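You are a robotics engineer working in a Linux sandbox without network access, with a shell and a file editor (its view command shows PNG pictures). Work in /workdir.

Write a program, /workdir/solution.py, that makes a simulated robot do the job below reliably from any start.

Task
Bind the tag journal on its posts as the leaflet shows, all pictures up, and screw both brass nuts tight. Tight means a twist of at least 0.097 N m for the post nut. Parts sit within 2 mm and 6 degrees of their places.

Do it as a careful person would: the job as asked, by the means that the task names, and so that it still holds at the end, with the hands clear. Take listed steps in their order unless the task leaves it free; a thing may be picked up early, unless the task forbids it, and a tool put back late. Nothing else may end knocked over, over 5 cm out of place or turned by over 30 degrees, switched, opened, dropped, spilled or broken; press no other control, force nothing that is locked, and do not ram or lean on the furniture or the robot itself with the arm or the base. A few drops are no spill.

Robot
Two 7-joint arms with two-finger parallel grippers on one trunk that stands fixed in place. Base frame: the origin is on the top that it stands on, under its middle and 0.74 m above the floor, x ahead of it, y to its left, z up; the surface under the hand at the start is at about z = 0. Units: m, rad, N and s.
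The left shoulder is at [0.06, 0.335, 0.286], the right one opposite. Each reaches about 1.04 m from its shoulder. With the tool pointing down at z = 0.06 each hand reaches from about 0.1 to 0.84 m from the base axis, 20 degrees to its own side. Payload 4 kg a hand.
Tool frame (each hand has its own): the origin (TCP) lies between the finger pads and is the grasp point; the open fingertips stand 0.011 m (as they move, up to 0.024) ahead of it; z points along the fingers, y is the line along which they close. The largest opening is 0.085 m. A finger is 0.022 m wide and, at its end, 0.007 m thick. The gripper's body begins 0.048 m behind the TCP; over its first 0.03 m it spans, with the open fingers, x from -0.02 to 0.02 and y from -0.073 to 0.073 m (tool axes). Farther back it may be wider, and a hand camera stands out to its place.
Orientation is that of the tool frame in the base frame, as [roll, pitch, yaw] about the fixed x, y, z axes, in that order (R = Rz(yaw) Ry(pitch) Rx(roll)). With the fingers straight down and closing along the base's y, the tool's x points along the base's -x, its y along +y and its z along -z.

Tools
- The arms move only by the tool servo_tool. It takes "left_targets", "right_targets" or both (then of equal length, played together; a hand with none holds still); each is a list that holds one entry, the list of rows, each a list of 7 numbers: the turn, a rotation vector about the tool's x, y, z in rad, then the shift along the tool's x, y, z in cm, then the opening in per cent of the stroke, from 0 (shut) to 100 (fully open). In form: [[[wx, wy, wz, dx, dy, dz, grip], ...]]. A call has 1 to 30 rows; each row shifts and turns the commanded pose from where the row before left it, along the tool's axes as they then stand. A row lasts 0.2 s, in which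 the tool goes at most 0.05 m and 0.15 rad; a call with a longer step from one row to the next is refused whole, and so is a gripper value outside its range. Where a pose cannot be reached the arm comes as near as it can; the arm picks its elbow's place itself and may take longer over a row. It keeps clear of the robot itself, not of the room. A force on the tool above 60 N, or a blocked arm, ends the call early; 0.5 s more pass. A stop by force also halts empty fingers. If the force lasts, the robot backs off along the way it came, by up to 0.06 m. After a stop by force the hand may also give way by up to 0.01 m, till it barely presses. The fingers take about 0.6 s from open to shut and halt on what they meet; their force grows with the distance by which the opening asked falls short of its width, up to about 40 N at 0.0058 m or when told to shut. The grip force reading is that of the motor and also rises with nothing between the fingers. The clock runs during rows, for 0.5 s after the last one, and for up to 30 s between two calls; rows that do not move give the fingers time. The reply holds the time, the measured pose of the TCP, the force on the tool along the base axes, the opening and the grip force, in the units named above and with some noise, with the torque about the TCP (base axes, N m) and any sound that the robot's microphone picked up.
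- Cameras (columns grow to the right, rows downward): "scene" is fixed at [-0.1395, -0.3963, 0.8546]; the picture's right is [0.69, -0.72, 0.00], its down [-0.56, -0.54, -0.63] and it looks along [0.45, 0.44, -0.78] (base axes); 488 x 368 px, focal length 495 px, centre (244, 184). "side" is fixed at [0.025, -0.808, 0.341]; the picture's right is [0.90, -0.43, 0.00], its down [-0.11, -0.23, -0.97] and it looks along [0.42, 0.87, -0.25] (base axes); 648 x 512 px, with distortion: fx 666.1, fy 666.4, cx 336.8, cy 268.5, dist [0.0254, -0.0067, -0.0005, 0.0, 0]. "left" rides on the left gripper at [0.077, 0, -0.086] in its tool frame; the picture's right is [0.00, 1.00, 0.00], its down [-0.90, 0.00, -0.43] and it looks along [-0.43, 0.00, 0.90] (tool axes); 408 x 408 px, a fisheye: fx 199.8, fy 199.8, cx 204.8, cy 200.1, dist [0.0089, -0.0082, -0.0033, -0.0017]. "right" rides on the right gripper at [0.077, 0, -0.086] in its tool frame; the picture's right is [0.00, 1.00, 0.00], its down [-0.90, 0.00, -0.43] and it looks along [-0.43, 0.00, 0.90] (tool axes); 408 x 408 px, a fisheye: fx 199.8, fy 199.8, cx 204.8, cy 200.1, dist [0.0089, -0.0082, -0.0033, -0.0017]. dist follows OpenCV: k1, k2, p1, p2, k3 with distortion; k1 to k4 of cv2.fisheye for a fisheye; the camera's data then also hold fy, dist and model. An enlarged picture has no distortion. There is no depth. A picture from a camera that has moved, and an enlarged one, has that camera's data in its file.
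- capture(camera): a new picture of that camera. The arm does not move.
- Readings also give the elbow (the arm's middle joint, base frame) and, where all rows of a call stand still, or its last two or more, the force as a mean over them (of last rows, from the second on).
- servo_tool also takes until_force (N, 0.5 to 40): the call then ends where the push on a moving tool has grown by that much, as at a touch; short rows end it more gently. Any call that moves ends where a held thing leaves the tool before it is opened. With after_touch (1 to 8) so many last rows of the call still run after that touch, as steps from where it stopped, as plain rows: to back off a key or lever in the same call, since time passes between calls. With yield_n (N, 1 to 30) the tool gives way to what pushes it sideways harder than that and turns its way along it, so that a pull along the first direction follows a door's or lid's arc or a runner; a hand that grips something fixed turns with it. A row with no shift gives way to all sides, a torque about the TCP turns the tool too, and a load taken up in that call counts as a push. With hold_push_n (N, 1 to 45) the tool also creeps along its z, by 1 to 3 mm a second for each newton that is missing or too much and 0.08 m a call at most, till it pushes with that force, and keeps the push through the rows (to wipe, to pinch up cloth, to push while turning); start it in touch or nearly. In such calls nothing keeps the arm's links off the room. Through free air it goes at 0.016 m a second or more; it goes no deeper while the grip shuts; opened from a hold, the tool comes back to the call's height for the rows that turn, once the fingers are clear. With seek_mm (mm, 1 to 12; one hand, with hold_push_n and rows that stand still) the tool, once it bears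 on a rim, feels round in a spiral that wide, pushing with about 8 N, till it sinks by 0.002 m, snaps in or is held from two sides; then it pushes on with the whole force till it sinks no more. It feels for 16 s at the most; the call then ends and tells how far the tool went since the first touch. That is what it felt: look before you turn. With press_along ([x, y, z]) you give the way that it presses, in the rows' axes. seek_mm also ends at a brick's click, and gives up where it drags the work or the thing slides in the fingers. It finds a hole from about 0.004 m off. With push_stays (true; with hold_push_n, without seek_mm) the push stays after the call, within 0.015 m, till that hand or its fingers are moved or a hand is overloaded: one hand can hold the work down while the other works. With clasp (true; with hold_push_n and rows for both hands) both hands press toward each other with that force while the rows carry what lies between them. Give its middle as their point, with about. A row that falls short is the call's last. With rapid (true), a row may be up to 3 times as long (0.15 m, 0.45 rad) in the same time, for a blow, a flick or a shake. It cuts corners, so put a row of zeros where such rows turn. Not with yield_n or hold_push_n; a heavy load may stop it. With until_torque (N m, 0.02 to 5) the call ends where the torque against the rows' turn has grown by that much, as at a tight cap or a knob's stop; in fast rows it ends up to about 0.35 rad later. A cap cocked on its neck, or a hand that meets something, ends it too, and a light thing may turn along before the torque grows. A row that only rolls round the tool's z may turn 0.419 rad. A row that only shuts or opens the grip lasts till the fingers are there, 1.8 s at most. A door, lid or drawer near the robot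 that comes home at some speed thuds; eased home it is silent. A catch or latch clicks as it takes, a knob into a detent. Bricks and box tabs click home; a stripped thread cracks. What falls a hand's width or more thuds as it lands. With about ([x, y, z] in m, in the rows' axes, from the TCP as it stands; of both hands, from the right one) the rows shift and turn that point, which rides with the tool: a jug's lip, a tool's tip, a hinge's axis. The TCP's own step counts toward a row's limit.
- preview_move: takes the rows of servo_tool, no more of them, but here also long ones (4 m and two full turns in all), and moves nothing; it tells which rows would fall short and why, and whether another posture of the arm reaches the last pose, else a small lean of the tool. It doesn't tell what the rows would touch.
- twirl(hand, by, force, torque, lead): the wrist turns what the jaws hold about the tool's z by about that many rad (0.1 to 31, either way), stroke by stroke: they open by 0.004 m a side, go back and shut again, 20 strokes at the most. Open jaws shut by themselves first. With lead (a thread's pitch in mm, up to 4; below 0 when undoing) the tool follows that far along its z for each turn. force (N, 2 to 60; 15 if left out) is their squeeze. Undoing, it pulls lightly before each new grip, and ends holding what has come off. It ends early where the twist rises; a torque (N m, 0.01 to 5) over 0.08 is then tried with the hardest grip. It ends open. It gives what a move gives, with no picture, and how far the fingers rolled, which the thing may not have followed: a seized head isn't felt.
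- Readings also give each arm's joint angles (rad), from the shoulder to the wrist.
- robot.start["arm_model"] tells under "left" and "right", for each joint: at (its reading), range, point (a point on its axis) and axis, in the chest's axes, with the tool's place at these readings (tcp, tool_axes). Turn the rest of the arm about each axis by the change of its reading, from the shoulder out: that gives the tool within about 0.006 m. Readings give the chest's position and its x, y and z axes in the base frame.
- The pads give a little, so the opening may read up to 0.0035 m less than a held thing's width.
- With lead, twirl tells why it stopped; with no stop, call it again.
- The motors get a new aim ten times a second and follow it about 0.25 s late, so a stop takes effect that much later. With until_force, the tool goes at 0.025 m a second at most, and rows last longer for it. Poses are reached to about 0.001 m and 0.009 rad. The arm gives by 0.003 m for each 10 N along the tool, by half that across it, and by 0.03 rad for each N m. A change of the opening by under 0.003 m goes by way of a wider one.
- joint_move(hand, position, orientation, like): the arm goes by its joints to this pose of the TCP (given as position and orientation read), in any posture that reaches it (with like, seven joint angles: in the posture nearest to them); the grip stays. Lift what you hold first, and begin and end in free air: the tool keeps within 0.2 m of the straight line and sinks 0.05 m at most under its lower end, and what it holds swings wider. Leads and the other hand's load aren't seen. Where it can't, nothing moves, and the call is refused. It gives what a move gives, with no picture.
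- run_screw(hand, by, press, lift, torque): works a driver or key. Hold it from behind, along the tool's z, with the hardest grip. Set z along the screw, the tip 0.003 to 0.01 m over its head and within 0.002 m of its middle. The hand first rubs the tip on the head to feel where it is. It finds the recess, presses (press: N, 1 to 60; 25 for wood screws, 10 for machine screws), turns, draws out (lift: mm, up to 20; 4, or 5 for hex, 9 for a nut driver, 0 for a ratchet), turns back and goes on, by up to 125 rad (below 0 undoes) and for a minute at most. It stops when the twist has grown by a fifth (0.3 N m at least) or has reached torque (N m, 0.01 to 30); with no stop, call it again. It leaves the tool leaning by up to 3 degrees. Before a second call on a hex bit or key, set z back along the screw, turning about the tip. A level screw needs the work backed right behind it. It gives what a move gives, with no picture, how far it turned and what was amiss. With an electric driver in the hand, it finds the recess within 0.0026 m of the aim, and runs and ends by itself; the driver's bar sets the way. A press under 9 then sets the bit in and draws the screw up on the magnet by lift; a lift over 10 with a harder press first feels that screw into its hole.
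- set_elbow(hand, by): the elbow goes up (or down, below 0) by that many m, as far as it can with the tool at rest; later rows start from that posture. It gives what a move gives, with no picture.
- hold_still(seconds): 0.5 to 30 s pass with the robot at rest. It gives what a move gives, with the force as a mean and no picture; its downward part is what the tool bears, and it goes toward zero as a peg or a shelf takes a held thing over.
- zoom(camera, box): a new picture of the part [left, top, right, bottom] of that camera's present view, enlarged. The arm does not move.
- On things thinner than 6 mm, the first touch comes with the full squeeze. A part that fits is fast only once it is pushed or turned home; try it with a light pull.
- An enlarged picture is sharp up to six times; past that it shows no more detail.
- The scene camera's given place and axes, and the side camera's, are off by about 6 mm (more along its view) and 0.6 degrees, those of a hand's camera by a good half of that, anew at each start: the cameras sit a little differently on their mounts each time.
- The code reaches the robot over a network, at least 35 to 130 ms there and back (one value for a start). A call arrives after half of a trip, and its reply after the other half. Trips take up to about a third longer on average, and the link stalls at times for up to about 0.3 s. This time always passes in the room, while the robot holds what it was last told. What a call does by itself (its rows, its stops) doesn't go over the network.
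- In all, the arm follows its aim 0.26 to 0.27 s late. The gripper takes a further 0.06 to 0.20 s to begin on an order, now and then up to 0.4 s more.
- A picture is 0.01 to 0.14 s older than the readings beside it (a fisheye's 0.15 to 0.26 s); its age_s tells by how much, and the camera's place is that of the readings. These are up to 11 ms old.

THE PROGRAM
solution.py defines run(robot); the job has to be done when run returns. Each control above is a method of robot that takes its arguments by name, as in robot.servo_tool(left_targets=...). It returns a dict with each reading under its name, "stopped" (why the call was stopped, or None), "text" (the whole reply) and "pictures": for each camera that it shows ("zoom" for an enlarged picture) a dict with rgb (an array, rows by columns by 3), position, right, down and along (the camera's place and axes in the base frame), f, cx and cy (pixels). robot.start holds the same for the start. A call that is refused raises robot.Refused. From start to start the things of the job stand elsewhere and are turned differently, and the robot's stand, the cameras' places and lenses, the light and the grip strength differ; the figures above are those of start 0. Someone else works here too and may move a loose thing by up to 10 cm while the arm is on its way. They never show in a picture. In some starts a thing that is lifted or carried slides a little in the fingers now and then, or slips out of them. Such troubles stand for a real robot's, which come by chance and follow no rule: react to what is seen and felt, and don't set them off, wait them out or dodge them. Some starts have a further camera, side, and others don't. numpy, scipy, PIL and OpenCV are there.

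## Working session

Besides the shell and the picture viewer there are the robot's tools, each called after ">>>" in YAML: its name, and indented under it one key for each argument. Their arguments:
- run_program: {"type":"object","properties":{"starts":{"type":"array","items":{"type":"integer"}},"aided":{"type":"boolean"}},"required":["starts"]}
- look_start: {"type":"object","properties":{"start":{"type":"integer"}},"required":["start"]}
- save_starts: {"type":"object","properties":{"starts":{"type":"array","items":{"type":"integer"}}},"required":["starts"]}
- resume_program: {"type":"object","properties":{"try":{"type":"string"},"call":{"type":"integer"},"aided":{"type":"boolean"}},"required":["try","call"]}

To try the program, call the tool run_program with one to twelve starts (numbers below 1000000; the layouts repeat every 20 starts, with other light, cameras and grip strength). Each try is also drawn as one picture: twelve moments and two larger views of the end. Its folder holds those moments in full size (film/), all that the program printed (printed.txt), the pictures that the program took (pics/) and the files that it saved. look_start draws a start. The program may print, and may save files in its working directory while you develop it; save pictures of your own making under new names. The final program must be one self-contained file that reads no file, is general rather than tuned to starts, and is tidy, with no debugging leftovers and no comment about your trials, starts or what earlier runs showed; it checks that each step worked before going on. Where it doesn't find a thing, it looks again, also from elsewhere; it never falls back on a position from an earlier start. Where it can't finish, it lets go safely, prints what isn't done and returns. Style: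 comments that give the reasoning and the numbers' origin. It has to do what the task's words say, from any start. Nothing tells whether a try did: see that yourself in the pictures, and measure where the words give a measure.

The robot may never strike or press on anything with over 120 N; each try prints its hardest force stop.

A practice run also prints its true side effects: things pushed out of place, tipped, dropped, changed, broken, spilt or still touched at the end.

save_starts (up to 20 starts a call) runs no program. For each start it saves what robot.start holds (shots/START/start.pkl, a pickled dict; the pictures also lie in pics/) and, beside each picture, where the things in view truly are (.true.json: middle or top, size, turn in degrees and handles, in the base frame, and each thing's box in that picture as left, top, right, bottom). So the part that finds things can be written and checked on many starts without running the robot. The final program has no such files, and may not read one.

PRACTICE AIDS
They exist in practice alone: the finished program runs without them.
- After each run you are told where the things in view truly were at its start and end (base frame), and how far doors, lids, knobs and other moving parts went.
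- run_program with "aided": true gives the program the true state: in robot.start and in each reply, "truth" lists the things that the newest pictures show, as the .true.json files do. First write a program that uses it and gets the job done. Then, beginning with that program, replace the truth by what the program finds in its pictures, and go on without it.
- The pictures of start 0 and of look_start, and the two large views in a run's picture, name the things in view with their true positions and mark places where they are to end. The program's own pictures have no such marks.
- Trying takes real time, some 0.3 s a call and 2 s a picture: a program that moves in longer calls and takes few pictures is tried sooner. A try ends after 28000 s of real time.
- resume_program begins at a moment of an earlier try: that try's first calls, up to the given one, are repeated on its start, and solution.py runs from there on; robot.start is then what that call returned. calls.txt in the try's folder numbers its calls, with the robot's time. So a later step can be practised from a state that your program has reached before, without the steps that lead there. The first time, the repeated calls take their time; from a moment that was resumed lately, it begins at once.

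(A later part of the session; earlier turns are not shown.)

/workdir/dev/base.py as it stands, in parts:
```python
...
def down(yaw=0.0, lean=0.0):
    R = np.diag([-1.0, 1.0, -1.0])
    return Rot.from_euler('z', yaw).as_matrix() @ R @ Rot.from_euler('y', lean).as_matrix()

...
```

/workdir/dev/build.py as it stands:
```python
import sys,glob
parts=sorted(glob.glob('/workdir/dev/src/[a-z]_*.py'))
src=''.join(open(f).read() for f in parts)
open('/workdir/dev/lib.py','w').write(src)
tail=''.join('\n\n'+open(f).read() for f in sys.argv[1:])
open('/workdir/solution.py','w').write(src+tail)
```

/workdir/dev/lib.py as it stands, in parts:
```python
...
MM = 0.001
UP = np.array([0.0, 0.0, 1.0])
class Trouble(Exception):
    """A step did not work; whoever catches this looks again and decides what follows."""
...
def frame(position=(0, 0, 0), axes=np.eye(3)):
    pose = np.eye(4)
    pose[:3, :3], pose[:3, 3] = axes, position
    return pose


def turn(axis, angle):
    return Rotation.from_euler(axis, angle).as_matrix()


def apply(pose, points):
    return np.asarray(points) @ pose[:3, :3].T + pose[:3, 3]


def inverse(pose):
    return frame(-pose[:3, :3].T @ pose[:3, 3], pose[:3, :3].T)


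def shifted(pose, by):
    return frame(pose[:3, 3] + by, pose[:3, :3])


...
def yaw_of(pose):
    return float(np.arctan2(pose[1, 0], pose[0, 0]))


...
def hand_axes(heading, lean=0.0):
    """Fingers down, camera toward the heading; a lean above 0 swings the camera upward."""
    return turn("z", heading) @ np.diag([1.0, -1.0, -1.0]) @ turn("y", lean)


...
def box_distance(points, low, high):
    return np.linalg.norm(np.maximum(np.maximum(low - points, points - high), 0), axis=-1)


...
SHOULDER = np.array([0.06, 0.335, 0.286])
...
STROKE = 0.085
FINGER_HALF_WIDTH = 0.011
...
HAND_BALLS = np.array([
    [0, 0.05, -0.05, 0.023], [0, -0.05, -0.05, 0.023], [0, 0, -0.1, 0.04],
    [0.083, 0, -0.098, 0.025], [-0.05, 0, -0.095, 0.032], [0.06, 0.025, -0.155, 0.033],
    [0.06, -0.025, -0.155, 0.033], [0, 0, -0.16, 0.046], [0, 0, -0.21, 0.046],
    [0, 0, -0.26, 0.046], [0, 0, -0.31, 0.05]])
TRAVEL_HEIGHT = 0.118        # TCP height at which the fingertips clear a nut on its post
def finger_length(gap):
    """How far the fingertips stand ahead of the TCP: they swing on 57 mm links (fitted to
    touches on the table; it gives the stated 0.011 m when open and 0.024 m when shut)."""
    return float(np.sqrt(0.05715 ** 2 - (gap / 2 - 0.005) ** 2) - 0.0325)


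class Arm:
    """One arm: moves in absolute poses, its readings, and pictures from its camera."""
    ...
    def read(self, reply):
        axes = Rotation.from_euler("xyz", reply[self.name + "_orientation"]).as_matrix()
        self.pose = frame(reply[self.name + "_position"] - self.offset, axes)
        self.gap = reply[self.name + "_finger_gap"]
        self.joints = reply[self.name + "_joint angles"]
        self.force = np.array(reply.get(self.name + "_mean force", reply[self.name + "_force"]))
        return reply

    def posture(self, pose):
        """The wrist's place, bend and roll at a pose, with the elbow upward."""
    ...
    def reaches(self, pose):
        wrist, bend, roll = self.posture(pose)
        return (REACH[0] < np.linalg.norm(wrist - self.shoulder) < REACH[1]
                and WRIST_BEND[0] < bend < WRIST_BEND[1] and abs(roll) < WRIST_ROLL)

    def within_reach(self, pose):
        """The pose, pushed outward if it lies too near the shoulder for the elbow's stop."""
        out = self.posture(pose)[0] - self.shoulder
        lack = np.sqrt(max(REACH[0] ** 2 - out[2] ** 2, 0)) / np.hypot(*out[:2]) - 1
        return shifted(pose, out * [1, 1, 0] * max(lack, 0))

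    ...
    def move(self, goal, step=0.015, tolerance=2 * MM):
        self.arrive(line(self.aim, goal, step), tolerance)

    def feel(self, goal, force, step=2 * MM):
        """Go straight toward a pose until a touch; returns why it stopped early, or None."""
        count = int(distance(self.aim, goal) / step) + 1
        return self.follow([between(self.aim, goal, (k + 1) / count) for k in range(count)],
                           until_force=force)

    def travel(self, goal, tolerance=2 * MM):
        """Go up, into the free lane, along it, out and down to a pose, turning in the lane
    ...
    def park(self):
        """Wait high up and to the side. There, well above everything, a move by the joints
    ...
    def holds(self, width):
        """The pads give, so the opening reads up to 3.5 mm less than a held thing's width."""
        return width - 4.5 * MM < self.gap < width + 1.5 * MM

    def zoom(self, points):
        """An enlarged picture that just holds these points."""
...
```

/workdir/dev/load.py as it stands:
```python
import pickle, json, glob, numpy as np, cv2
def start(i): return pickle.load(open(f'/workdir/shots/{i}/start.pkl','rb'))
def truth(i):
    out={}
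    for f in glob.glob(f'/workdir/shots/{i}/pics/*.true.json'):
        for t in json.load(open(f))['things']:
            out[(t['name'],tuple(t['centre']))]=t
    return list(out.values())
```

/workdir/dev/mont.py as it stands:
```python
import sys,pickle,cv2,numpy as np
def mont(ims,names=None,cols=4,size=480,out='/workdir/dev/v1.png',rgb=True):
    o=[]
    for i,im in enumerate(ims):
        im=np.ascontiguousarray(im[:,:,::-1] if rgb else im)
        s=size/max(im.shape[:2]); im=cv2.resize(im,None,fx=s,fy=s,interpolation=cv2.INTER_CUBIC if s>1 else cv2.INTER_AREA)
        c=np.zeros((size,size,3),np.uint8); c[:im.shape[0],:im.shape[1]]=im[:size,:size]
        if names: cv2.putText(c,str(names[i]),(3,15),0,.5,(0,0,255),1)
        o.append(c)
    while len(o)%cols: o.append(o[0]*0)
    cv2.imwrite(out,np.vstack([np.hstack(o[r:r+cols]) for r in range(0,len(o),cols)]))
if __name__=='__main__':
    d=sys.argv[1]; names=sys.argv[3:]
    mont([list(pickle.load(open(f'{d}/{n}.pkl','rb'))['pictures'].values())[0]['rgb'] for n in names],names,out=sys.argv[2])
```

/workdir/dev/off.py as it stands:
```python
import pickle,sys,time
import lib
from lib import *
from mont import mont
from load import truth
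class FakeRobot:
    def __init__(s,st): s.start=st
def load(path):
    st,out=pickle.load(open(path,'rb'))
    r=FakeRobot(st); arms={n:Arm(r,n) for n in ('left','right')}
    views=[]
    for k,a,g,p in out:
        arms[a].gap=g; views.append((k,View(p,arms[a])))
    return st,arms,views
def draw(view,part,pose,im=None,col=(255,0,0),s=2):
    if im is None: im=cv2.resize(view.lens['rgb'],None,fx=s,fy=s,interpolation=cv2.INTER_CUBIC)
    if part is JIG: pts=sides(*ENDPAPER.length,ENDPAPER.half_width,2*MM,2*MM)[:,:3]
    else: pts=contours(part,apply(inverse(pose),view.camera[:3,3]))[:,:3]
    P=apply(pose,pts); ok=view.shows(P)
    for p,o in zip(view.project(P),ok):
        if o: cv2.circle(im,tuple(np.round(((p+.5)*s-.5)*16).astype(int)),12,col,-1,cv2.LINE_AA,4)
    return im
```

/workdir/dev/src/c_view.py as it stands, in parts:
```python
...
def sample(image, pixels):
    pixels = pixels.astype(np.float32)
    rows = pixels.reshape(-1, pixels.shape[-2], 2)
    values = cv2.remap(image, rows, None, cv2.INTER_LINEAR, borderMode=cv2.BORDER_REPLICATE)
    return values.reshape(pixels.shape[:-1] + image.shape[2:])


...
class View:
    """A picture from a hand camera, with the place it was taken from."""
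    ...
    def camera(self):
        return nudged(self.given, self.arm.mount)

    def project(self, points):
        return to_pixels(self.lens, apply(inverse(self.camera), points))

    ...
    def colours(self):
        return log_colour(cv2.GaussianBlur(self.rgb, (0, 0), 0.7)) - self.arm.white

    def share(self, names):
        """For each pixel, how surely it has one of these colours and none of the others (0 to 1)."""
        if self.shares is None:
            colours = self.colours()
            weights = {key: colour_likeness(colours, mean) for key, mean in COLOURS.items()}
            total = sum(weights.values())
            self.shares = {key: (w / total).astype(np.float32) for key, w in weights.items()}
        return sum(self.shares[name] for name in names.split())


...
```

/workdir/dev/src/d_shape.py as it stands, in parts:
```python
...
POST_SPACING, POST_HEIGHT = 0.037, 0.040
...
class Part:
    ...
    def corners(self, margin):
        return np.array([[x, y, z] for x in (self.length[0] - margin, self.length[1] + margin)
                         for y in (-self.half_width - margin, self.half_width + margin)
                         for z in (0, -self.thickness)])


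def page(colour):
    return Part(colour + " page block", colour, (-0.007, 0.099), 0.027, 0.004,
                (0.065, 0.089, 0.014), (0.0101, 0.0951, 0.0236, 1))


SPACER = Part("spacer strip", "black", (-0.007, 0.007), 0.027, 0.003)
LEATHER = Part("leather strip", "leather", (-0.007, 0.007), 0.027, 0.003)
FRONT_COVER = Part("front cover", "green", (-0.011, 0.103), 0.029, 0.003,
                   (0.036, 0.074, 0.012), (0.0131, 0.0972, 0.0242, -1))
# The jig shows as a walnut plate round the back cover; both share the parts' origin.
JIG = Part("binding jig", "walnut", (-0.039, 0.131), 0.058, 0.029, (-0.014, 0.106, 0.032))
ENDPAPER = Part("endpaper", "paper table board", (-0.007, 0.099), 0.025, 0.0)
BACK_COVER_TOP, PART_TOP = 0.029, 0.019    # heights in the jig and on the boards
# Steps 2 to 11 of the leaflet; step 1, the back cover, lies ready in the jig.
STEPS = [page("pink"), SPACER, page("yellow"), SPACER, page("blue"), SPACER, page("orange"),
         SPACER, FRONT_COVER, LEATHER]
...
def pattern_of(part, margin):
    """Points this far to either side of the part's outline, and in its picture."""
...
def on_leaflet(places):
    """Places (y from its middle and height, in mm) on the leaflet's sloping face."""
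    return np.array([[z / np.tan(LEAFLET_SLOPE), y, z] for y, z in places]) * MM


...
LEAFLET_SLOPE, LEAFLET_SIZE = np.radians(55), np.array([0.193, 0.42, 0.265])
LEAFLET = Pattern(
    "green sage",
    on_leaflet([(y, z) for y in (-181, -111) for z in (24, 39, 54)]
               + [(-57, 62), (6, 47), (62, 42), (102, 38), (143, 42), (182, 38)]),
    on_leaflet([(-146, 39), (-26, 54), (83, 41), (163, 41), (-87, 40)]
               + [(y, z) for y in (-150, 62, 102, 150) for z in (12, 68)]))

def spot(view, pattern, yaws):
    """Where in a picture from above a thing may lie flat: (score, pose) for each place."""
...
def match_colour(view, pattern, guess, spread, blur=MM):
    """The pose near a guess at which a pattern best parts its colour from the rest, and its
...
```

```bash
cd /workdir/dev; python3 - <<'EOF'
s=open('src/d_shape.py').read()
s=s.replace('''    on_leaflet([(y, z) for y in (-181, -111) for z in (24, 39, 54)]
               + [(-57, 62), (6, 47), (62, 42), (102, 38), (143, 42), (182, 38)]),
    on_leaflet([(-146, 39), (-26, 54), (83, 41), (163, 41), (-87, 40)]
               + [(y, z) for y in (-150, 62, 102, 150) for z in (12, 68)]))''','''    on_leaflet([(y, z) for y in (-186, -116) for z in (24, 39, 54)]
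               + [(-62, 62), (1, 47), (57, 42), (97, 38), (138, 42), (177, 38)]),
    on_leaflet([(-151, 39), (-31, 54), (78, 41), (158, 41), (-92, 40)]
               + [(y, z) for y in (-155, 57, 97, 145) for z in (12, 68)]))''')
open('src/d_shape.py','w').write(s)
EOF
cat > src/f_bench.py <<'EOF'
# ----------------------------------------------------------------------------- the bench

LOOKOUTS = {"left": (0.52, 0.30), "right": (0.10, -0.16, -0.42)}    # y; 0.3 m shows from each


class Bench:
    """The two arms and what they have seen of the table."""

    def __init__(self, robot):
        self.arms = [Arm(robot, "right"), Arm(robot, "left")]
        self.views = [View(arm.lens, arm) for arm in self.arms]
        self.emptied = []            # places where the views show something that has gone
        self.jig = self.leaflet = None
        self.stack = 0.0             # the height of what lies on the back cover

    def use(self, arm):
        for other in self.arms:
            if other is not arm:
                other.park()
        return arm

    def get_ready(self):
        for arm in self.arms:        # up and back from the leaflet, which is 0.265 m high
            arm.move(frame([0.36, arm.aim[1, 3], 0.36], arm.aim[:3, :3]), 0.04)
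        for arm in sorted(self.arms, key=lambda arm: -arm.side * arm.aim[1, 3]):
            arm.park()
        for arm in self.arms:
            for attempt in range(3):
                if attempt:
                    self.survey(attempt)
                if self.find_posts(arm):
                    break
            else:
                raise Trouble("the jig and its posts were not found")
        self.jig = self.arms[0].jig
        for arm in self.arms:        # the leaflet's foot is at least 0.07 m beyond this
            arm.lane = (0.2, apply(self.jig, JIG.middle)[0] + 0.12)
        self.survey()

    def find_posts(self, arm):
        """Look at the back cover from several sides, to place it and calibrate the camera."""
        seen = self.sightings(pattern_of(JIG, 4 * MM), np.arange(0, np.pi, np.pi / 36))
        if not seen:
            return False
        guess = shifted(seen[0][1], UP * (BACK_COVER_TOP - PART_TOP))
        views = []
        across = -arm.side * np.pi / 2
        for heading, lean in ((across, 0), (across, -0.25), (across / 2, 0.2), (0, 0),
                              (-across / 3, -0.2)):
            axes = hand_axes(heading, lean)
            pose = arm.within_reach(frame(apply(guess, JIG.middle) - axes @ [0.035, 0, 0.10], axes))
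            if arm.reaches(pose):
                self.use(arm).travel(pose)
                views.append(arm.zoom(apply(guess, ENDPAPER.corners(0.018))))
        arm.mount = np.zeros(6)
        if len(views) < 3 or calibrate(arm, views, guess) < 0.7:
            return False
        # The endpaper looks the same from both ends; the posts stand at one of them.
        ends = [arm.jig, arm.jig @ frame(2 * JIG.middle, turn("z", np.pi))]
        shafts = np.array([[0, y * POST_SPACING, z * POST_HEIGHT] for y in (-0.5, 0.5)
                           for z in (0.1, 0.3, 0.5, 0.7, 0.9)])
        brass = [np.mean([sample(view.brass(), view.project(apply(end, shafts))) for view in views])
                 for end in ends]
        arm.jig = ends[int(np.argmax(brass))]
        return max(brass) > 2 * min(brass) + 0.1

    def survey(self, attempt=0):
        """New pictures of the whole table from above; each attempt looks from elsewhere."""
        self.views, self.emptied = [], []
        aside = (0.0, 0.05, -0.05)[attempt % 3]
        for arm in sorted(self.arms, key=lambda arm: arm.parked):
            for y in np.array(LOOKOUTS[arm.name]) + aside:
                self.use(arm).travel(frame([arm.lane[1] - abs(aside), y, 0.25], hand_axes(0.0)))
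                for span in ((0.06, 0.34), (0.32, 0.60)):
                    self.views.append(arm.zoom([[x, y + side, 0.01] for x in span
                                                for side in (-0.15, 0, 0.15)]))
        if self.jig is not None and self.leaflet is None:
            self.find_leaflet()

    def find_leaflet(self):
        views = self.views + [View(arm.lens, arm) for arm in self.arms]
        seen = [(score, pose, view) for view in views
                for score, pose in spot(view, LEAFLET, np.arange(-0.16, 0.17, 0.04))
                if pose[0, 3] > view.arm.lane[1] + 0.03]
        if seen:
            _, pose, view = max(seen, key=lambda sighting: sighting[0])
            self.leaflet, _ = match_colour(view, LEAFLET, pose,
                                           np.array([6 * MM, 6 * MM] + [1e-4] * 3 + [0.04]), 3 * MM)

    def sightings(self, pattern, yaws):
        """(score, pose) wherever the views from above show this pattern, best first."""
        seen = sorted((sighting for view in self.views for sighting in spot(view, pattern, yaws)),
                      key=lambda sighting: -sighting[0])
        kept, taken = [], list(self.emptied)
        for score, pose in seen:
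            middle = apply(pose, pattern.points.mean(axis=0))
            if all(np.linalg.norm((middle - place)[:2]) > 0.02 for place in taken):
                kept.append((score, pose))
                taken.append(middle)
        return kept

    def room(self, points):
        """How far points are from the leaflet, the trunk, the arms' columns and the walls."""
        x, y, _ = points.T
        jig_x, jig_y, _ = apply(self.jig, JIG.middle)
        distances = [np.hypot(x - SHOULDER[0], abs(y) - SHOULDER[1]) - 0.047,
                     np.hypot(x, y) - 0.045, jig_x + 0.44 - x, jig_y + 0.69 - y,
                     box_distance(points, [-0.1, -0.025, 0], [0.07, 0.025, 0.1])]
        # Until it is found, the leaflet counts as standing all along the back.
        leaflet = frame([jig_x + 0.18, 0, 0]) if self.leaflet is None else self.leaflet
        deep, along, high = apply(inverse(leaflet), points).T
        face = high * np.cos(LEAFLET_SLOPE) - deep * np.sin(LEAFLET_SLOPE)
        beside = abs(along) - LEAFLET_SIZE[1] / 2 if self.leaflet is not None else face
        distances.append(np.max([face, -deep, beside, high - LEAFLET_SIZE[2]], axis=0))
        return np.min(distances, axis=0)

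    def clearance(self, pose, gap):
        """The least room that any piece of the hand has at this pose."""
        fingers = [[x, side * (gap / 2 + 0.003), finger_length(gap) - back, 0.006]
                   for x in (-0.006, 0.006) for side in (1, -1) for back in (0.006, 0.03)]
        balls = np.vstack([HAND_BALLS, fingers])
        centres = apply(pose, balls[:, :3])
        in_jig = apply(inverse(self.jig), centres)
        low, high = JIG.corners(0)[[1, -2]]
        room = np.minimum(self.room(centres), box_distance(in_jig, low, high))
        body = slice(len(HAND_BALLS))    # the fingers are meant to come close to these:
        room[body] = np.min([room[body], centres[body, 2] - BOARD_TOP,
                             box_distance(in_jig[body], [-0.011, -0.03, 0], [0.105, 0.03, 0.05])], axis=0)
        return float((room - balls[:, 3]).min())


EOF
cat > src/g_stack.py <<'EOF'
# ------------------------------------------------------------------------------ stacking

TIP_BELOW = 1 * MM       # the fingertips reach this far under a part, so the pads cover its edge
LOOK_SPREAD = [8 * MM, 8 * MM, 6 * MM, 0.01, 0.01, 0.1]
TILTED_SPREAD = [0.015, 0.015, 0.015, 0.2, 0.15, 0.15]


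def grip_width(part):
    """Strips lie with their ends on rails, so they are gripped across, like the pages."""
    return part.length[1] - part.length[0] if part.is_strip else 2 * part.half_width


def grips(part):
    """Ways to hold a part: (cost, the tool's pose in the part's frame). The fingers close
    next to the holes, where a push from the posts cannot lever the part round."""
    for lean in (0, -0.1, 0.1, -0.2, 0.2, -0.3, 0.3, -0.4, 0.4):
        for heading in (np.pi / 2, -np.pi / 2) if part.is_strip else (0, np.pi):
            axes = hand_axes(heading, lean)
            tip = np.array([0.0 if part.is_strip else 0.012, 0.0,
                            FINGER_HALF_WIDTH * abs(np.sin(lean)) - part.thickness - TIP_BELOW])
            # With the camera over a page's free end, the fingers hide least of the page.
            yield (abs(lean) + 0.05 * (heading == np.pi),
                   frame(tip - axes[:, 2] * finger_length(grip_width(part)), axes))


def seats(bench, arm, part):
    """Where the part belongs; a strip may go on either way round."""
    seat = shifted(arm.jig, UP * (bench.stack + part.thickness))
    return [seat, seat @ frame(axes=turn("z", np.pi))] if part.is_strip else [seat]


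def raised(pose):
    return shifted(pose, UP * max(TRAVEL_HEIGHT - pose[2, 3], 0))


def plan(bench, part, pose, arms):
    """The best arm, grip and seat for taking a part from this pose to the posts."""
    options = []
    for arm in arms:
        for cost, grip in grips(part):
            for index, seat in enumerate(seats(bench, arm, part)):
                ends = [pose @ grip, seat @ grip]
                room = bench.clearance(ends[0], grip_width(part) + 0.012)
                if room > -5 * MM and all(arm.reaches(p) and arm.reaches(raised(p)) for p in ends):
                    rolls = [abs(arm.posture(p)[2]) for p in ends]
                    span = max(np.linalg.norm(p[:3, 3] - arm.shoulder) for p in ends)
                    options.append((cost + 0.02 * sum(rolls) + 0.3 * span
                                    + 40 * max(0.01 - room, 0), arm, grip, index))
    if not options:
        raise Trouble(f"the {part.name} lies out of reach")
    return min(options, key=lambda option: option[0])[1:]


def look_at(bench, arm, part, guess, spreads):
    """The part's pose in a new picture from where the hand is, or None."""
    view = arm.zoom(apply(guess, part.corners(4 * MM + 1.2 * spreads[-1][0])))
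    for spread in spreads:
        pose, agreement = locate(view, part, guess, spread)
        if agreement > 0.55:
            return pose
    return None


def find_part(bench, part):
    """Go over to each place where the part was seen, until a close look confirms it."""
    yaws = np.arange(0, np.pi if part.is_strip else 2 * np.pi, np.pi / 24)
    for _, guess in bench.sightings(pattern_of(part, 3 * MM), yaws)[:8]:
        middle = apply(guess, part.middle)
        if bench.room(middle[None])[0] < 5 * MM:
            continue
        try:
            arm, grip, _ = plan(bench, part, guess, bench.arms)
        except Trouble:
            continue
        bench.use(arm).opening = (grip_width(part) + 0.012) / STROKE * 100
        arm.travel(raised(guess @ grip))
        pose = look_at(bench, arm, part, guess, [LOOK_SPREAD, TILTED_SPREAD])
        bench.emptied.append(middle)
        if pose is not None and not on_posts(arm, pose):
            return arm, pose
    raise Trouble(f"the {part.name} was not found")


def on_posts(arm, pose):
    return np.linalg.norm((pose - arm.jig)[:2, 3]) < 3 * MM and pose[2, 3] < arm.jig[2, 3] + 0.045


def close_on(arm, goal, width):
    """Feel down to a grip pose and shut the fingers on something of this width."""
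    growth = finger_length(width) - finger_length(arm.gap)     # fingers lengthen as they shut
    arm.move(shifted(goal, UP * 0.012), 0.025, tolerance=MM)
    if arm.feel(shifted(goal, goal[:3, 2] * growth), 3):
        # The fingertips met the surface: lift off it by what the arm gave, and the growth.
        goal = shifted(arm.aim, UP * 1.3 * MM - goal[:3, 2] * growth)
    arm.move(goal)
    arm.set_gap(0)
    if not arm.holds(width):
        arm.set_gap(width + 0.012)
        raise Trouble("the fingers missed")


def lower_onto_posts(bench, arm, part, grip, index):
    """See how the part lies in the fingers, line its holes up with the posts and slide it down."""
    seat = seats(bench, arm, part)[index]
    tips = arm.jig[2, 3] + POST_HEIGHT
    over = shifted(seat, UP * (tips + part.thickness + 4 * MM - seat[2, 3]))
    held = inverse(grip)
    arm.travel(shifted(over, UP * 0.012) @ grip)
    for attempt in range(4):
        pose = look_at(bench, arm, part, arm.pose @ held,
                       [[2 * MM] * 3 + [0.03] * 3, [6 * MM] * 3 + [0.15] * 3])
        if pose is None or not arm.holds(grip_width(part)):
            raise Trouble(f"the {part.name} is not seen in the fingers")
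        held = inverse(arm.pose) @ pose
        arm.move(over @ inverse(held), tolerance=0.8 * MM)
        arm.feel(shifted(over, -UP * 0.011) @ inverse(held), 6, MM)
        if (arm.pose @ held)[2, 3] < tips - MM:
            break
        arm.move(shifted(over, UP * 0.012) @ inverse(held))
    else:
        raise Trouble(f"the {part.name} does not go on the posts")
    for _ in range(3):
        arm.feel(shifted(arm.aim, UP * (seat[2, 3] - 2 * MM - (arm.aim @ held)[2, 3])), 6, 4 * MM)
        if (arm.pose @ held)[2, 3] < seat[2, 3] + 4 * MM:
            break
    arm.follow([shifted(arm.aim, UP * MM)])


def is_stacked(bench, arm, part):
    """Whether the part lies flat at its height on both posts."""
    seat = seats(bench, arm, part)[0]
    pose = look_at(bench, arm, part, seat, [[1.5 * MM] * 3 + [0.03] * 3])
    return pose is not None and on_posts(arm, pose) and abs((pose - seat)[2, 3]) < 2 * MM


def stack_part(bench, part):
    arm, pose = find_part(bench, part)
    arm, grip, index = plan(bench, part, pose, [arm])
    arm.travel(raised(pose @ grip))
    close_on(arm, pose @ grip, grip_width(part))
    lower_onto_posts(bench, arm, part, grip, index)
    arm.set_gap(grip_width(part) + 0.010)
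    arm.move(raised(arm.aim))
    if not is_stacked(bench, arm, part):
        raise Trouble(f"the {part.name} does not lie on the stack")
    bench.stack += part.thickness


EOF
python3 - <<'EOF'
s=open('/workdir/dev/src/d_shape.py').read()
s=s.replace('BACK_COVER_TOP, PART_TOP = 0.029, 0.019    # heights in the jig and on the boards','BACK_COVER_TOP, BOARD_TOP, PART_TOP = 0.029, 0.008, 0.019    # parts lie on low rests')
open('/workdir/dev/src/d_shape.py','w').write(s)
s=open('/workdir/dev/src/c_view.py').read()
s=s.replace('''    def share(self, names):''','''    def brass(self):
        """Brass reflects far less blue than the boards do, however it gleams (0 to 1)."""
        return np.clip((-self.colours()[..., 1] - 0.35) / 0.3, 0, 1).astype(np.float32)

    def share(self, names):''')
open('/workdir/dev/src/c_view.py','w').write(s)
EOF
cat > dbg.py <<'EOF'
import pickle, time as _time
LOG = []
def r1(v, k=1e3): return np.round(np.asarray(v) * k, 1).tolist()
def pstr(p): return f"{r1(p[:3, 3])} rpy {r1(Rotation.from_matrix(p[:3, :3]).as_euler('xyz'), 57.3)}"
_follow = Arm.follow
def follow(self, path, **o):
    r = _follow(self, path, **o)
    if o or r or abs(self.force).max() > 2: print(f'    {self.name} {o} stop={r} at {r1(self.pose[:3, 3])} aim-err {r1((self.pose - self.aim)[:3, 3])} goal {r1(path[-1][:3, 3])} F {self.force} gap {self.gap}')
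    return r
Arm.follow = follow
_set_gap = Arm.set_gap
def set_gap(self, g):
    _set_gap(self, g); print(f'    gap asked {g:.4f} got {self.gap} F {self.force}')
Arm.set_gap = set_gap
_locate = locate
def locate(view, part, guess, spread):
    pose, q = _locate(view, part, guess, spread)
    d = inverse(guess) @ pose
    print(f'  locate#{len(LOG)} {view.arm.name} {part.name} q={q:.2f} {pstr(pose)} | d {pstr(d)}')
    LOG.append(dict(kind='locate', arm=view.arm.name, gap=view.gap, lens=view.lens, mount=view.arm.mount.copy(), white=view.arm.white, part=part.name, guess=guess, spread=spread, pose=pose, q=q))
    return pose, q
_calibrate = calibrate
def calibrate(arm, views, guess):
    q = _calibrate(arm, views, guess); print('calibrate', arm.name, len(views), round(q, 2), r1(arm.mount), pstr(arm.jig))
    return q
_survey = Bench.survey
def survey(self, *a):
    _survey(self, *a); print('survey', a, 'leaflet', None if self.leaflet is None else pstr(self.leaflet))
    for v in self.views: LOG.append(dict(kind='tile', arm=v.arm.name, gap=v.gap, lens=v.lens, mount=v.arm.mount.copy(), white=v.arm.white))
Bench.survey = survey
def dump(robot): pickle.dump((robot.start, LOG), open('log.pkl', 'wb'))
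EOF
cat > t_stack.py <<'EOF'
def run(robot):
    bench = Bench(robot)
    try:
        bench.get_ready()
        for part in STEPS:
            print(part.name); stack_part(bench, part)
    finally:
        dump(robot)
EOF
python3 build.py dbg.py t_stack.py; cat > o11.py <<'EOF'
from off import *
from load import start
for n in range(20):
    st=start(n); T=truth(n); b=Bench(FakeRobot(st))
    J=[t for t in T if t['name']=='back cover'][0]['centre']; b.jig=frame([J[0],J[1]+.046,.029],turn('z',-np.pi/2))
    for a in b.arms: a.jig=b.jig
    out=f'{n} {J[:2]} '
    for t in sorted(T,key=lambda t:(t['name'],t['centre'])):
        part={'page block':STEPS[0],'spacer strip':SPACER,'leather strip':LEATHER,'front cover':FRONT_COVER}.get(t['name'])
        if part is None: continue
        pose=frame([*t['centre'][:2],.016+part.thickness],turn('z',np.radians(t['yaw'])))@frame(-part.middle)
        try:
            a,g,i=plan(b,part,pose,b.arms); p=pose@g
            out+=f"{t['name'][0]}:{a.name[0]}{np.degrees(yaw_of(p)):.0f}/{np.arcsin(p[2,0]):.1f}/{i} "
        except Trouble as e: out+=f"{t['name'][0]}:NONE "
    print(out.replace('-0.0','0').replace('0.0/','0/'))
EOF
time python3 o11.py
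```

```text
0 [0.295, 005] f:l-90/0/0 l:l0/0/0 p:r91/0.2/0 p:r91/0/0 p:l-89/0/0 p:l-89/0/0 s:l0/0/0 s:l0/0/0 s:l0/0/0 s:l0/0/0 
1 [0.245, 0.095] f:l-90/0/0 l:l0/0/0 p:NONE p:r91/0/0 p:l-89/0/0 p:l-89/-0.1/0 s:l0/0/0 s:l0/0/0 s:l0/0/0 s:l0/0/0 
2 [0.245, 0.045] f:l-88/0/0 l:l2/0/0 p:r88/0/0 p:NONE p:l-92/-0.1/0 p:l-92/0/0 s:r2/0/0 s:l2/0/0 s:l2/0/0 s:l2/0/0 
3 [0.245, 0.195] f:r87/0/0 l:l-3/-0.1/0 p:NONE p:r92/0.3/0 p:l-88/-0.2/0 p:l-88/-0.2/0 s:r-3/0/0 s:r-3/0/0 s:r-3/0/0 s:r-3/0/0 
4 [0.295, 005] f:l-90/0/0 l:r0/-0.1/0 p:r92/0/0 p:r92/0/0 p:l-88/0/0 p:l-88/0/0 s:l0/0/0 s:l0/0/0 s:l0/0/0 s:l0/0/0 
5 [0.295, 0.095] f:l-90/0/0 l:l0/0/0 p:r89/0/0 p:l89/-0.3/0 p:l-91/0/0 p:l-91/0/0 s:l0/0/0 s:l0/0/0 s:l0/0/0 s:l0/0/0 
6 [0.295, 0.095] f:l-91/0/0 l:l-1/0/0 p:l-89/0.1/0 p:r91/0/0 p:l-89/0/0 p:l-89/0/0 s:l-1/0/0 s:l-1/0/0 s:l-1/0/0 s:l-1/0/0 
7 [0.245, 0.095] f:l-91/0/0 l:l-1/0/0 p:r90/0/0 p:r90/0.3/0 p:l-90/-0.1/0 p:l-90/0/0 s:l-1/0/0 s:l-1/0/0 s:l-1/0/0 s:l-1/0/0 
8 [0.295, 005] f:l-90/0/0 l:r0/-0.1/0 p:r91/0.1/0 p:r91/0/0 p:l-89/0/0 p:l-89/0/0 s:l0/0/0 s:l0/0/0 s:l0/0/0 s:l0/0/0 
9 [0.245, 005] f:l-93/0/0 l:l-3/0.1/0 p:r94/0.1/0 p:r94/0/0 p:l-86/0.1/0 p:l-86/0/0 s:l-3/0/0 s:l-3/0/0 s:l-3/0/0 s:l-3/0/0 
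10 [0.245, 0.045] f:l-90/0/0 l:l0/0/0 p:NONE p:r95/0/0 p:l-85/-0.2/0 p:l-85/-0.1/0 s:l0/0/0 s:l0/0/0 s:l0/0/0 s:l0/0/0 
11 [0.245, 0.145] f:r90/0/0 l:l0/-0.1/0 p:r90/0.1/0 p:NONE p:l-90/-0.2/0 p:l-90/-0.1/0 s:l0/-0.1/0 s:l0/-0.1/0 s:r0/0/0 s:r0/0/0 
12 [0.295, 0.045] f:l-90/0/0 l:l0/0/0 p:r89/0/0 p:l89/-0.3/0 p:l-91/0/0 p:l-91/0/0 s:l0/0/0 s:l0/0/0 s:l0/0/0 s:r0/0/0 
13 [0.295, 0.095] f:l-90/0/0 l:l0/0/0 p:r89/0/0 p:l89/-0.3/0 p:l-91/0/0 p:l-91/0/0 s:l0/0/0 s:l0/0/0 s:l0/0/0 s:l0/0/0 
14 [0.295, 0.195] f:r90/0/0 l:l0/-0.1/0 p:r88/0.2/0 p:NONE p:l-92/-0.1/0 p:l-92/-0.1/0 s:r0/0/0 s:r0/0/0 s:r0/0/0 s:r0/0/0 
15 [0.295, 0.095] f:l-90/0/0 l:l0/0/0 p:l92/-0.3/0 p:r92/0/0 p:l-88/0/0 p:l-88/0/0 s:l0/0/0 s:l0/0/0 s:l0/0/0 s:l0/0/0 
16 [0.295, 0.145] f:l-89/0/0 l:l1/0/0 p:l87/-0.3/0 p:l87/-0.3/0 p:l-93/0/0 p:l-93/0/0 s:l1/0/0 s:l1/0/0 s:l1/0/0 s:l1/0/0 
17 [0.295, 005] f:l-90/0/0 l:r0/-0.1/0 p:r94/0.1/0 p:l-86/-0.1/0 p:l-86/0/0 p:l-86/0/0 s:l0/0/0 s:l0/0/0 s:l0/0/0 s:l0/0/0 
18 [0.295, 0.095] f:l-90/0/0 l:l0/0/0 p:r90/0/0 p:l90/-0.3/0 p:l-90/0/0 p:l-90/0/0 s:l0/0/0 s:l0/0/0 s:l0/0/0 s:l0/0/0 
19 [0.245, 0.195] f:r90/0/0 l:l0/-0.1/0 p:r89/0.2/0 p:NONE p:l-91/-0.2/0 p:l-91/-0.2/0 s:l0/-0.1/0 s:r0/0/0 s:r0/0/0 s:r0/0/0 
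real	0m3.172s
user	0m3.159s
sys	0m0.114s
```

```bash
cd /workdir/dev; cat > o12.py <<'EOF'
from off import *
from load import start
for n,name,k in ((0,'spacer strip',0),(10,'page block',0),(3,'page block',0),(19,'page block',1),(14,'page block',1)):
    st=start(n); T=truth(n); b=Bench(FakeRobot(st))
    J=[t for t in T if t['name']=='back cover'][0]['centre']; b.jig=frame([J[0],J[1]+.046,.029],turn('z',-np.pi/2))
    for a in b.arms: a.jig=b.jig
    t=sorted([t for t in T if t['name']==name],key=lambda t:t['centre'])[k]
    part={'page block':STEPS[0],'spacer strip':SPACER}[name]
    pose=frame([*t['centre'][:2],.016+part.thickness],turn('z',np.radians(t['yaw'])))@frame(-part.middle)
    print(n,t['centre'],J)
    for a in b.arms:
        for c,g in grips(part):
            if name[0]=='s' and c>0: continue
            if name[0]=='p' and (abs(c%0.1-0.05)<.01)!=(a.name=='right'): continue
            o=[]
            for p in (pose@g,raised(pose@g),seats(b,a,part)[0]@g):
                w,bend,roll=a.posture(p); o.append(f'{np.linalg.norm(w-a.shoulder):.3f} {bend:.2f} {roll:5.2f}')
            print('  ',a.name,f'{np.degrees(yaw_of(pose@g)):4.0f} {np.arcsin((pose@g)[2,0]):4.1f}',' | '.join(o),f'room {b.clearance(pose@g,.066):.3f}')
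EOF
python3 o12.py
```

```text
0 [0.267, -0.288, 0.018] [0.295, -0.005, 0.048]
   right    0  0.0 0.221 0.07  0.22 | 0.255 0.50  0.22 | 0.450 0.62  1.01 room 0.059
   right -180  0.0 0.221 0.07 -2.92 | 0.255 0.50 -2.92 | 0.450 0.62 -2.13 room 0.059
   left    0  0.0 0.660 1.13 -1.25 | 0.672 1.29 -1.25 | 0.384 0.49 -0.90 room 0.059
   left -180  0.0 0.660 1.13  1.89 | 0.672 1.29  1.89 | 0.384 0.49  2.25 room 0.059
10 [0.205, 0.391, 0.019] [0.245, 0.045, 0.048]
   right   95  0.0 0.775 1.65 -0.27 | 0.786 1.75 -0.27 | 0.459 0.63 -0.42 room 0.054
   right   95 -0.1 0.807 1.74 -0.26 | 0.817 1.84 -0.27 | 0.489 0.79 -0.35 room 0.055
   right   95  0.1 0.744 1.55 -0.28 | 0.754 1.66 -0.28 | 0.430 0.48 -0.53 room 0.052
   right   95 -0.2 0.838 1.83 -0.26 | 0.847 1.92 -0.26 | 0.518 0.94 -0.31 room 0.055
   right   95  0.2 0.712 1.17 -0.32 | 0.723 1.36 -0.30 | 0.400 0.34 -0.75 room 0.048
   right   95 -0.3 0.869 1.92 -0.26 | 0.877 2.01 -0.26 | 0.547 1.09 -0.28 room 0.054
   right   95  0.3 0.681 0.91 -0.37 | 0.692 1.07 -0.35 | 0.372 0.22 -1.26 room 0.044
   right   95 -0.4 0.898 2.00 -0.26 | 0.905 2.09 -0.27 | 0.575 1.24 -0.26 room 0.053
   right   95  0.4 0.651 0.69 -0.45 | 0.661 0.84 -0.41 | 0.344 0.21 -2.16 room 0.041
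   left  -85  0.0 0.178 0.10 -1.09 | 0.220 0.48  2.05 | 0.324 0.35  0.63 room 0.046
   left  -85 -0.1 0.166 0.20 -0.80 | 0.209 0.45  1.66 | 0.350 0.49  0.47 room 0.044
   left  -85  0.1 0.194 0.08 -2.78 | 0.232 0.54  2.34 | 0.298 0.23  0.97 room 0.049
   left  -85 -0.2 0.159 0.30 -0.79 | 0.202 0.46  1.23 | 0.377 0.63  0.38 room 0.045
   left  -85  0.2 0.214 0.21  3.11 | 0.247 0.62  2.55 | 0.274 0.16  1.79 room 0.055
   left  -85 -0.3 0.158 0.37 -0.81 | 0.198 0.51  0.85 | 0.403 0.77  0.32 room 0.044
   left  -85  0.3 0.235 0.33  3.06 | 0.263 0.70  2.69 | 0.251 0.23  2.65 room 0.054
   left  -85 -0.4 0.162 0.41 -0.80 | 0.197 0.57  0.56 | 0.430 0.90  0.28 room 0.041
   left  -85  0.4 0.257 0.45  3.05 | 0.280 0.79  2.79 | 0.230 0.38  3.05 room 0.053
3 [0.215, 0.55, 0.019] [0.245, 0.195, 0.048]
   right   92  0.0 0.934 1.63 -0.20 | 0.942 1.72 -0.20 | 0.598 0.96 -0.32 room 0.054
   right   92 -0.1 0.966 1.73 -0.20 | 0.974 1.81 -0.20 | 0.629 1.14 -0.29 room 0.055
   right   92  0.1 0.901 1.54 -0.21 | 0.910 1.63 -0.21 | 0.567 0.78 -0.37 room 0.055
   right   92 -0.2 0.998 1.82 -0.19 | 1.005 1.90 -0.20 | 0.660 1.33 -0.27 room 0.055
   right   92  0.2 0.869 1.44 -0.22 | 0.878 1.53 -0.21 | 0.536 0.61 -0.45 room 0.055
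   right   92 -0.3 1.029 1.91 -0.19 | 1.035 1.99 -0.20 | 0.689 1.54 -0.26 room 0.054
   right   92  0.3 0.838 1.33 -0.23 | 0.846 1.43 -0.22 | 0.505 0.44 -0.59 room 0.054
   right   92 -0.4 1.059 2.00 -0.19 | 1.064 2.07 -0.20 | 0.718 1.78 -0.26 room 0.053
   right   92  0.4 0.807 1.23 -0.25 | 0.815 1.33 -0.24 | 0.476 0.29 -0.91 room 0.053
   left  -88  0.0 0.298 0.25  2.55 | 0.325 0.58  2.55 | 0.225 0.12  1.05 room 0.054
   left  -88 -0.1 0.272 0.13  1.98 | 0.300 0.47  2.37 | 0.242 0.24  0.59 room 0.055
   left  -88  0.1 0.326 0.40  2.73 | 0.350 0.70  2.67 | 0.211 0.10  2.29 room 0.055
   left  -88 -0.2 0.247 0.14  0.55 | 0.276 0.37  2.06 | 0.261 0.36  0.42 room 0.055
   left  -88  0.2 0.353 0.55  2.82 | 0.374 0.82  2.75 | 0.201 0.20  2.97 room 0.055
   left  -88 -0.3 0.223 0.30  0.02 | 0.253 0.32  1.58 | 0.282 0.48  0.32 room 0.054
   left  -88  0.3 0.381 0.69  2.87 | 0.399 0.93  2.81 | 0.195 0.30 -3.06 room 0.054
   left  -88 -0.4 0.202 0.48 -0.21 | 0.231 0.34  1.01 | 0.303 0.60  0.26 room 0.053
   left  -88  0.4 0.407 0.82  2.91 | 0.422 1.04  2.85 | 0.193 0.40 -2.92 room 0.053
19 [0.221, 0.503, 0.019] [0.245, 0.195, 0.048]
   right   89  0.0 0.889 1.64 -0.17 | 0.898 1.73 -0.17 | 0.598 0.96 -0.32 room 0.054
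   right   89 -0.1 0.921 1.73 -0.16 | 0.930 1.82 -0.16 | 0.629 1.14 -0.29 room 0.055
   right   89  0.1 0.856 1.54 -0.17 | 0.866 1.63 -0.17 | 0.567 0.78 -0.37 room 0.055
   right   89 -0.2 0.953 1.83 -0.16 | 0.961 1.91 -0.16 | 0.660 1.33 -0.27 room 0.055
   right   89  0.2 0.824 1.44 -0.18 | 0.833 1.54 -0.18 | 0.536 0.61 -0.45 room 0.055
   right   89 -0.3 0.984 1.92 -0.16 | 0.991 2.00 -0.16 | 0.689 1.54 -0.26 room 0.054
   right   89  0.3 0.792 1.34 -0.19 | 0.801 1.44 -0.19 | 0.505 0.44 -0.59 room 0.054
   right   89 -0.4 1.014 2.00 -0.16 | 1.020 2.08 -0.17 | 0.718 1.78 -0.26 room 0.053
   right   89  0.4 0.761 1.23 -0.21 | 0.769 1.33 -0.20 | 0.476 0.29 -0.91 room 0.053
   left  -91  0.0 0.265 0.17  2.48 | 0.295 0.55  2.48 | 0.225 0.12  1.05 room 0.054
   left  -91 -0.1 0.241 0.08  1.28 | 0.272 0.44  2.26 | 0.242 0.24  0.59 room 0.055
   left  -91  0.1 0.291 0.32  2.72 | 0.318 0.65  2.63 | 0.211 0.10  2.29 room 0.055
   left  -91 -0.2 0.218 0.19  0.09 | 0.250 0.37  1.90 | 0.261 0.36  0.42 room 0.055
   left  -91  0.2 0.318 0.47  2.82 | 0.341 0.76  2.73 | 0.201 0.20  2.97 room 0.055
   left  -91 -0.3 0.197 0.36 -0.21 | 0.230 0.34  1.40 | 0.282 0.48  0.32 room 0.054
   left  -91  0.3 0.344 0.60  2.88 | 0.364 0.87  2.79 | 0.195 0.30 -3.06 room 0.054
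   left  -91 -0.4 0.179 0.53 -0.39 | 0.211 0.39  0.88 | 0.303 0.60  0.26 room 0.053
   left  -91  0.4 0.371 0.74  2.92 | 0.387 0.98  2.84 | 0.193 0.40 -2.92 room 0.053
14 [0.274, 0.507, 0.019] [0.295, 0.195, 0.048]
   right   88  0.0 0.904 1.64 -0.21 | 0.913 1.73 -0.21 | 0.615 1.01 -0.39 room 0.054
   right   88 -0.1 0.936 1.73 -0.20 | 0.945 1.82 -0.20 | 0.645 1.19 -0.36 room 0.055
   right   88  0.1 0.872 1.54 -0.21 | 0.881 1.63 -0.21 | 0.585 0.83 -0.45 room 0.055
   right   88 -0.2 0.968 1.82 -0.20 | 0.976 1.91 -0.20 | 0.675 1.39 -0.34 room 0.055
   right   88  0.2 0.840 1.44 -0.22 | 0.849 1.54 -0.22 | 0.555 0.66 -0.54 room 0.055
   right   88 -0.3 0.999 1.91 -0.20 | 1.006 1.99 -0.20 | 0.705 1.60 -0.33 room 0.054
   right   88  0.3 0.808 1.34 -0.24 | 0.817 1.44 -0.23 | 0.526 0.50 -0.69 room 0.054
   right   88 -0.4 1.029 2.00 -0.20 | 1.035 2.08 -0.21 | 0.733 1.93 -0.35 room 0.053
   right   88  0.4 0.778 1.23 -0.25 | 0.786 1.33 -0.24 | 0.497 0.36 -0.98 room 0.053
   left  -92  0.0 0.304 0.27  2.37 | 0.330 0.59  2.37 | 0.268 0.23  1.15 room 0.054
   left  -92 -0.1 0.281 0.16  1.81 | 0.309 0.50  2.15 | 0.282 0.32  0.77 room 0.055
   left  -92  0.1 0.327 0.40  2.60 | 0.351 0.69  2.52 | 0.256 0.20  1.77 room 0.055
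   left  -92 -0.2 0.261 0.16  0.80 | 0.289 0.43  1.83 | 0.299 0.43  0.57 room 0.055
   left  -92  0.2 0.352 0.53  2.71 | 0.373 0.80  2.63 | 0.248 0.24  2.38 room 0.055
   left  -92 -0.3 0.243 0.27  0.21 | 0.270 0.40  1.42 | 0.317 0.54  0.45 room 0.054
   left  -92  0.3 0.377 0.67  2.79 | 0.395 0.91  2.70 | 0.243 0.32  2.75 room 0.054
   left  -92 -0.4 0.228 0.41 -0.06 | 0.253 0.43  0.99 | 0.336 0.66  0.36 room 0.053
   left  -92  0.4 0.402 0.79  2.84 | 0.417 1.02  2.76 | 0.241 0.41  2.96 room 0.053
```

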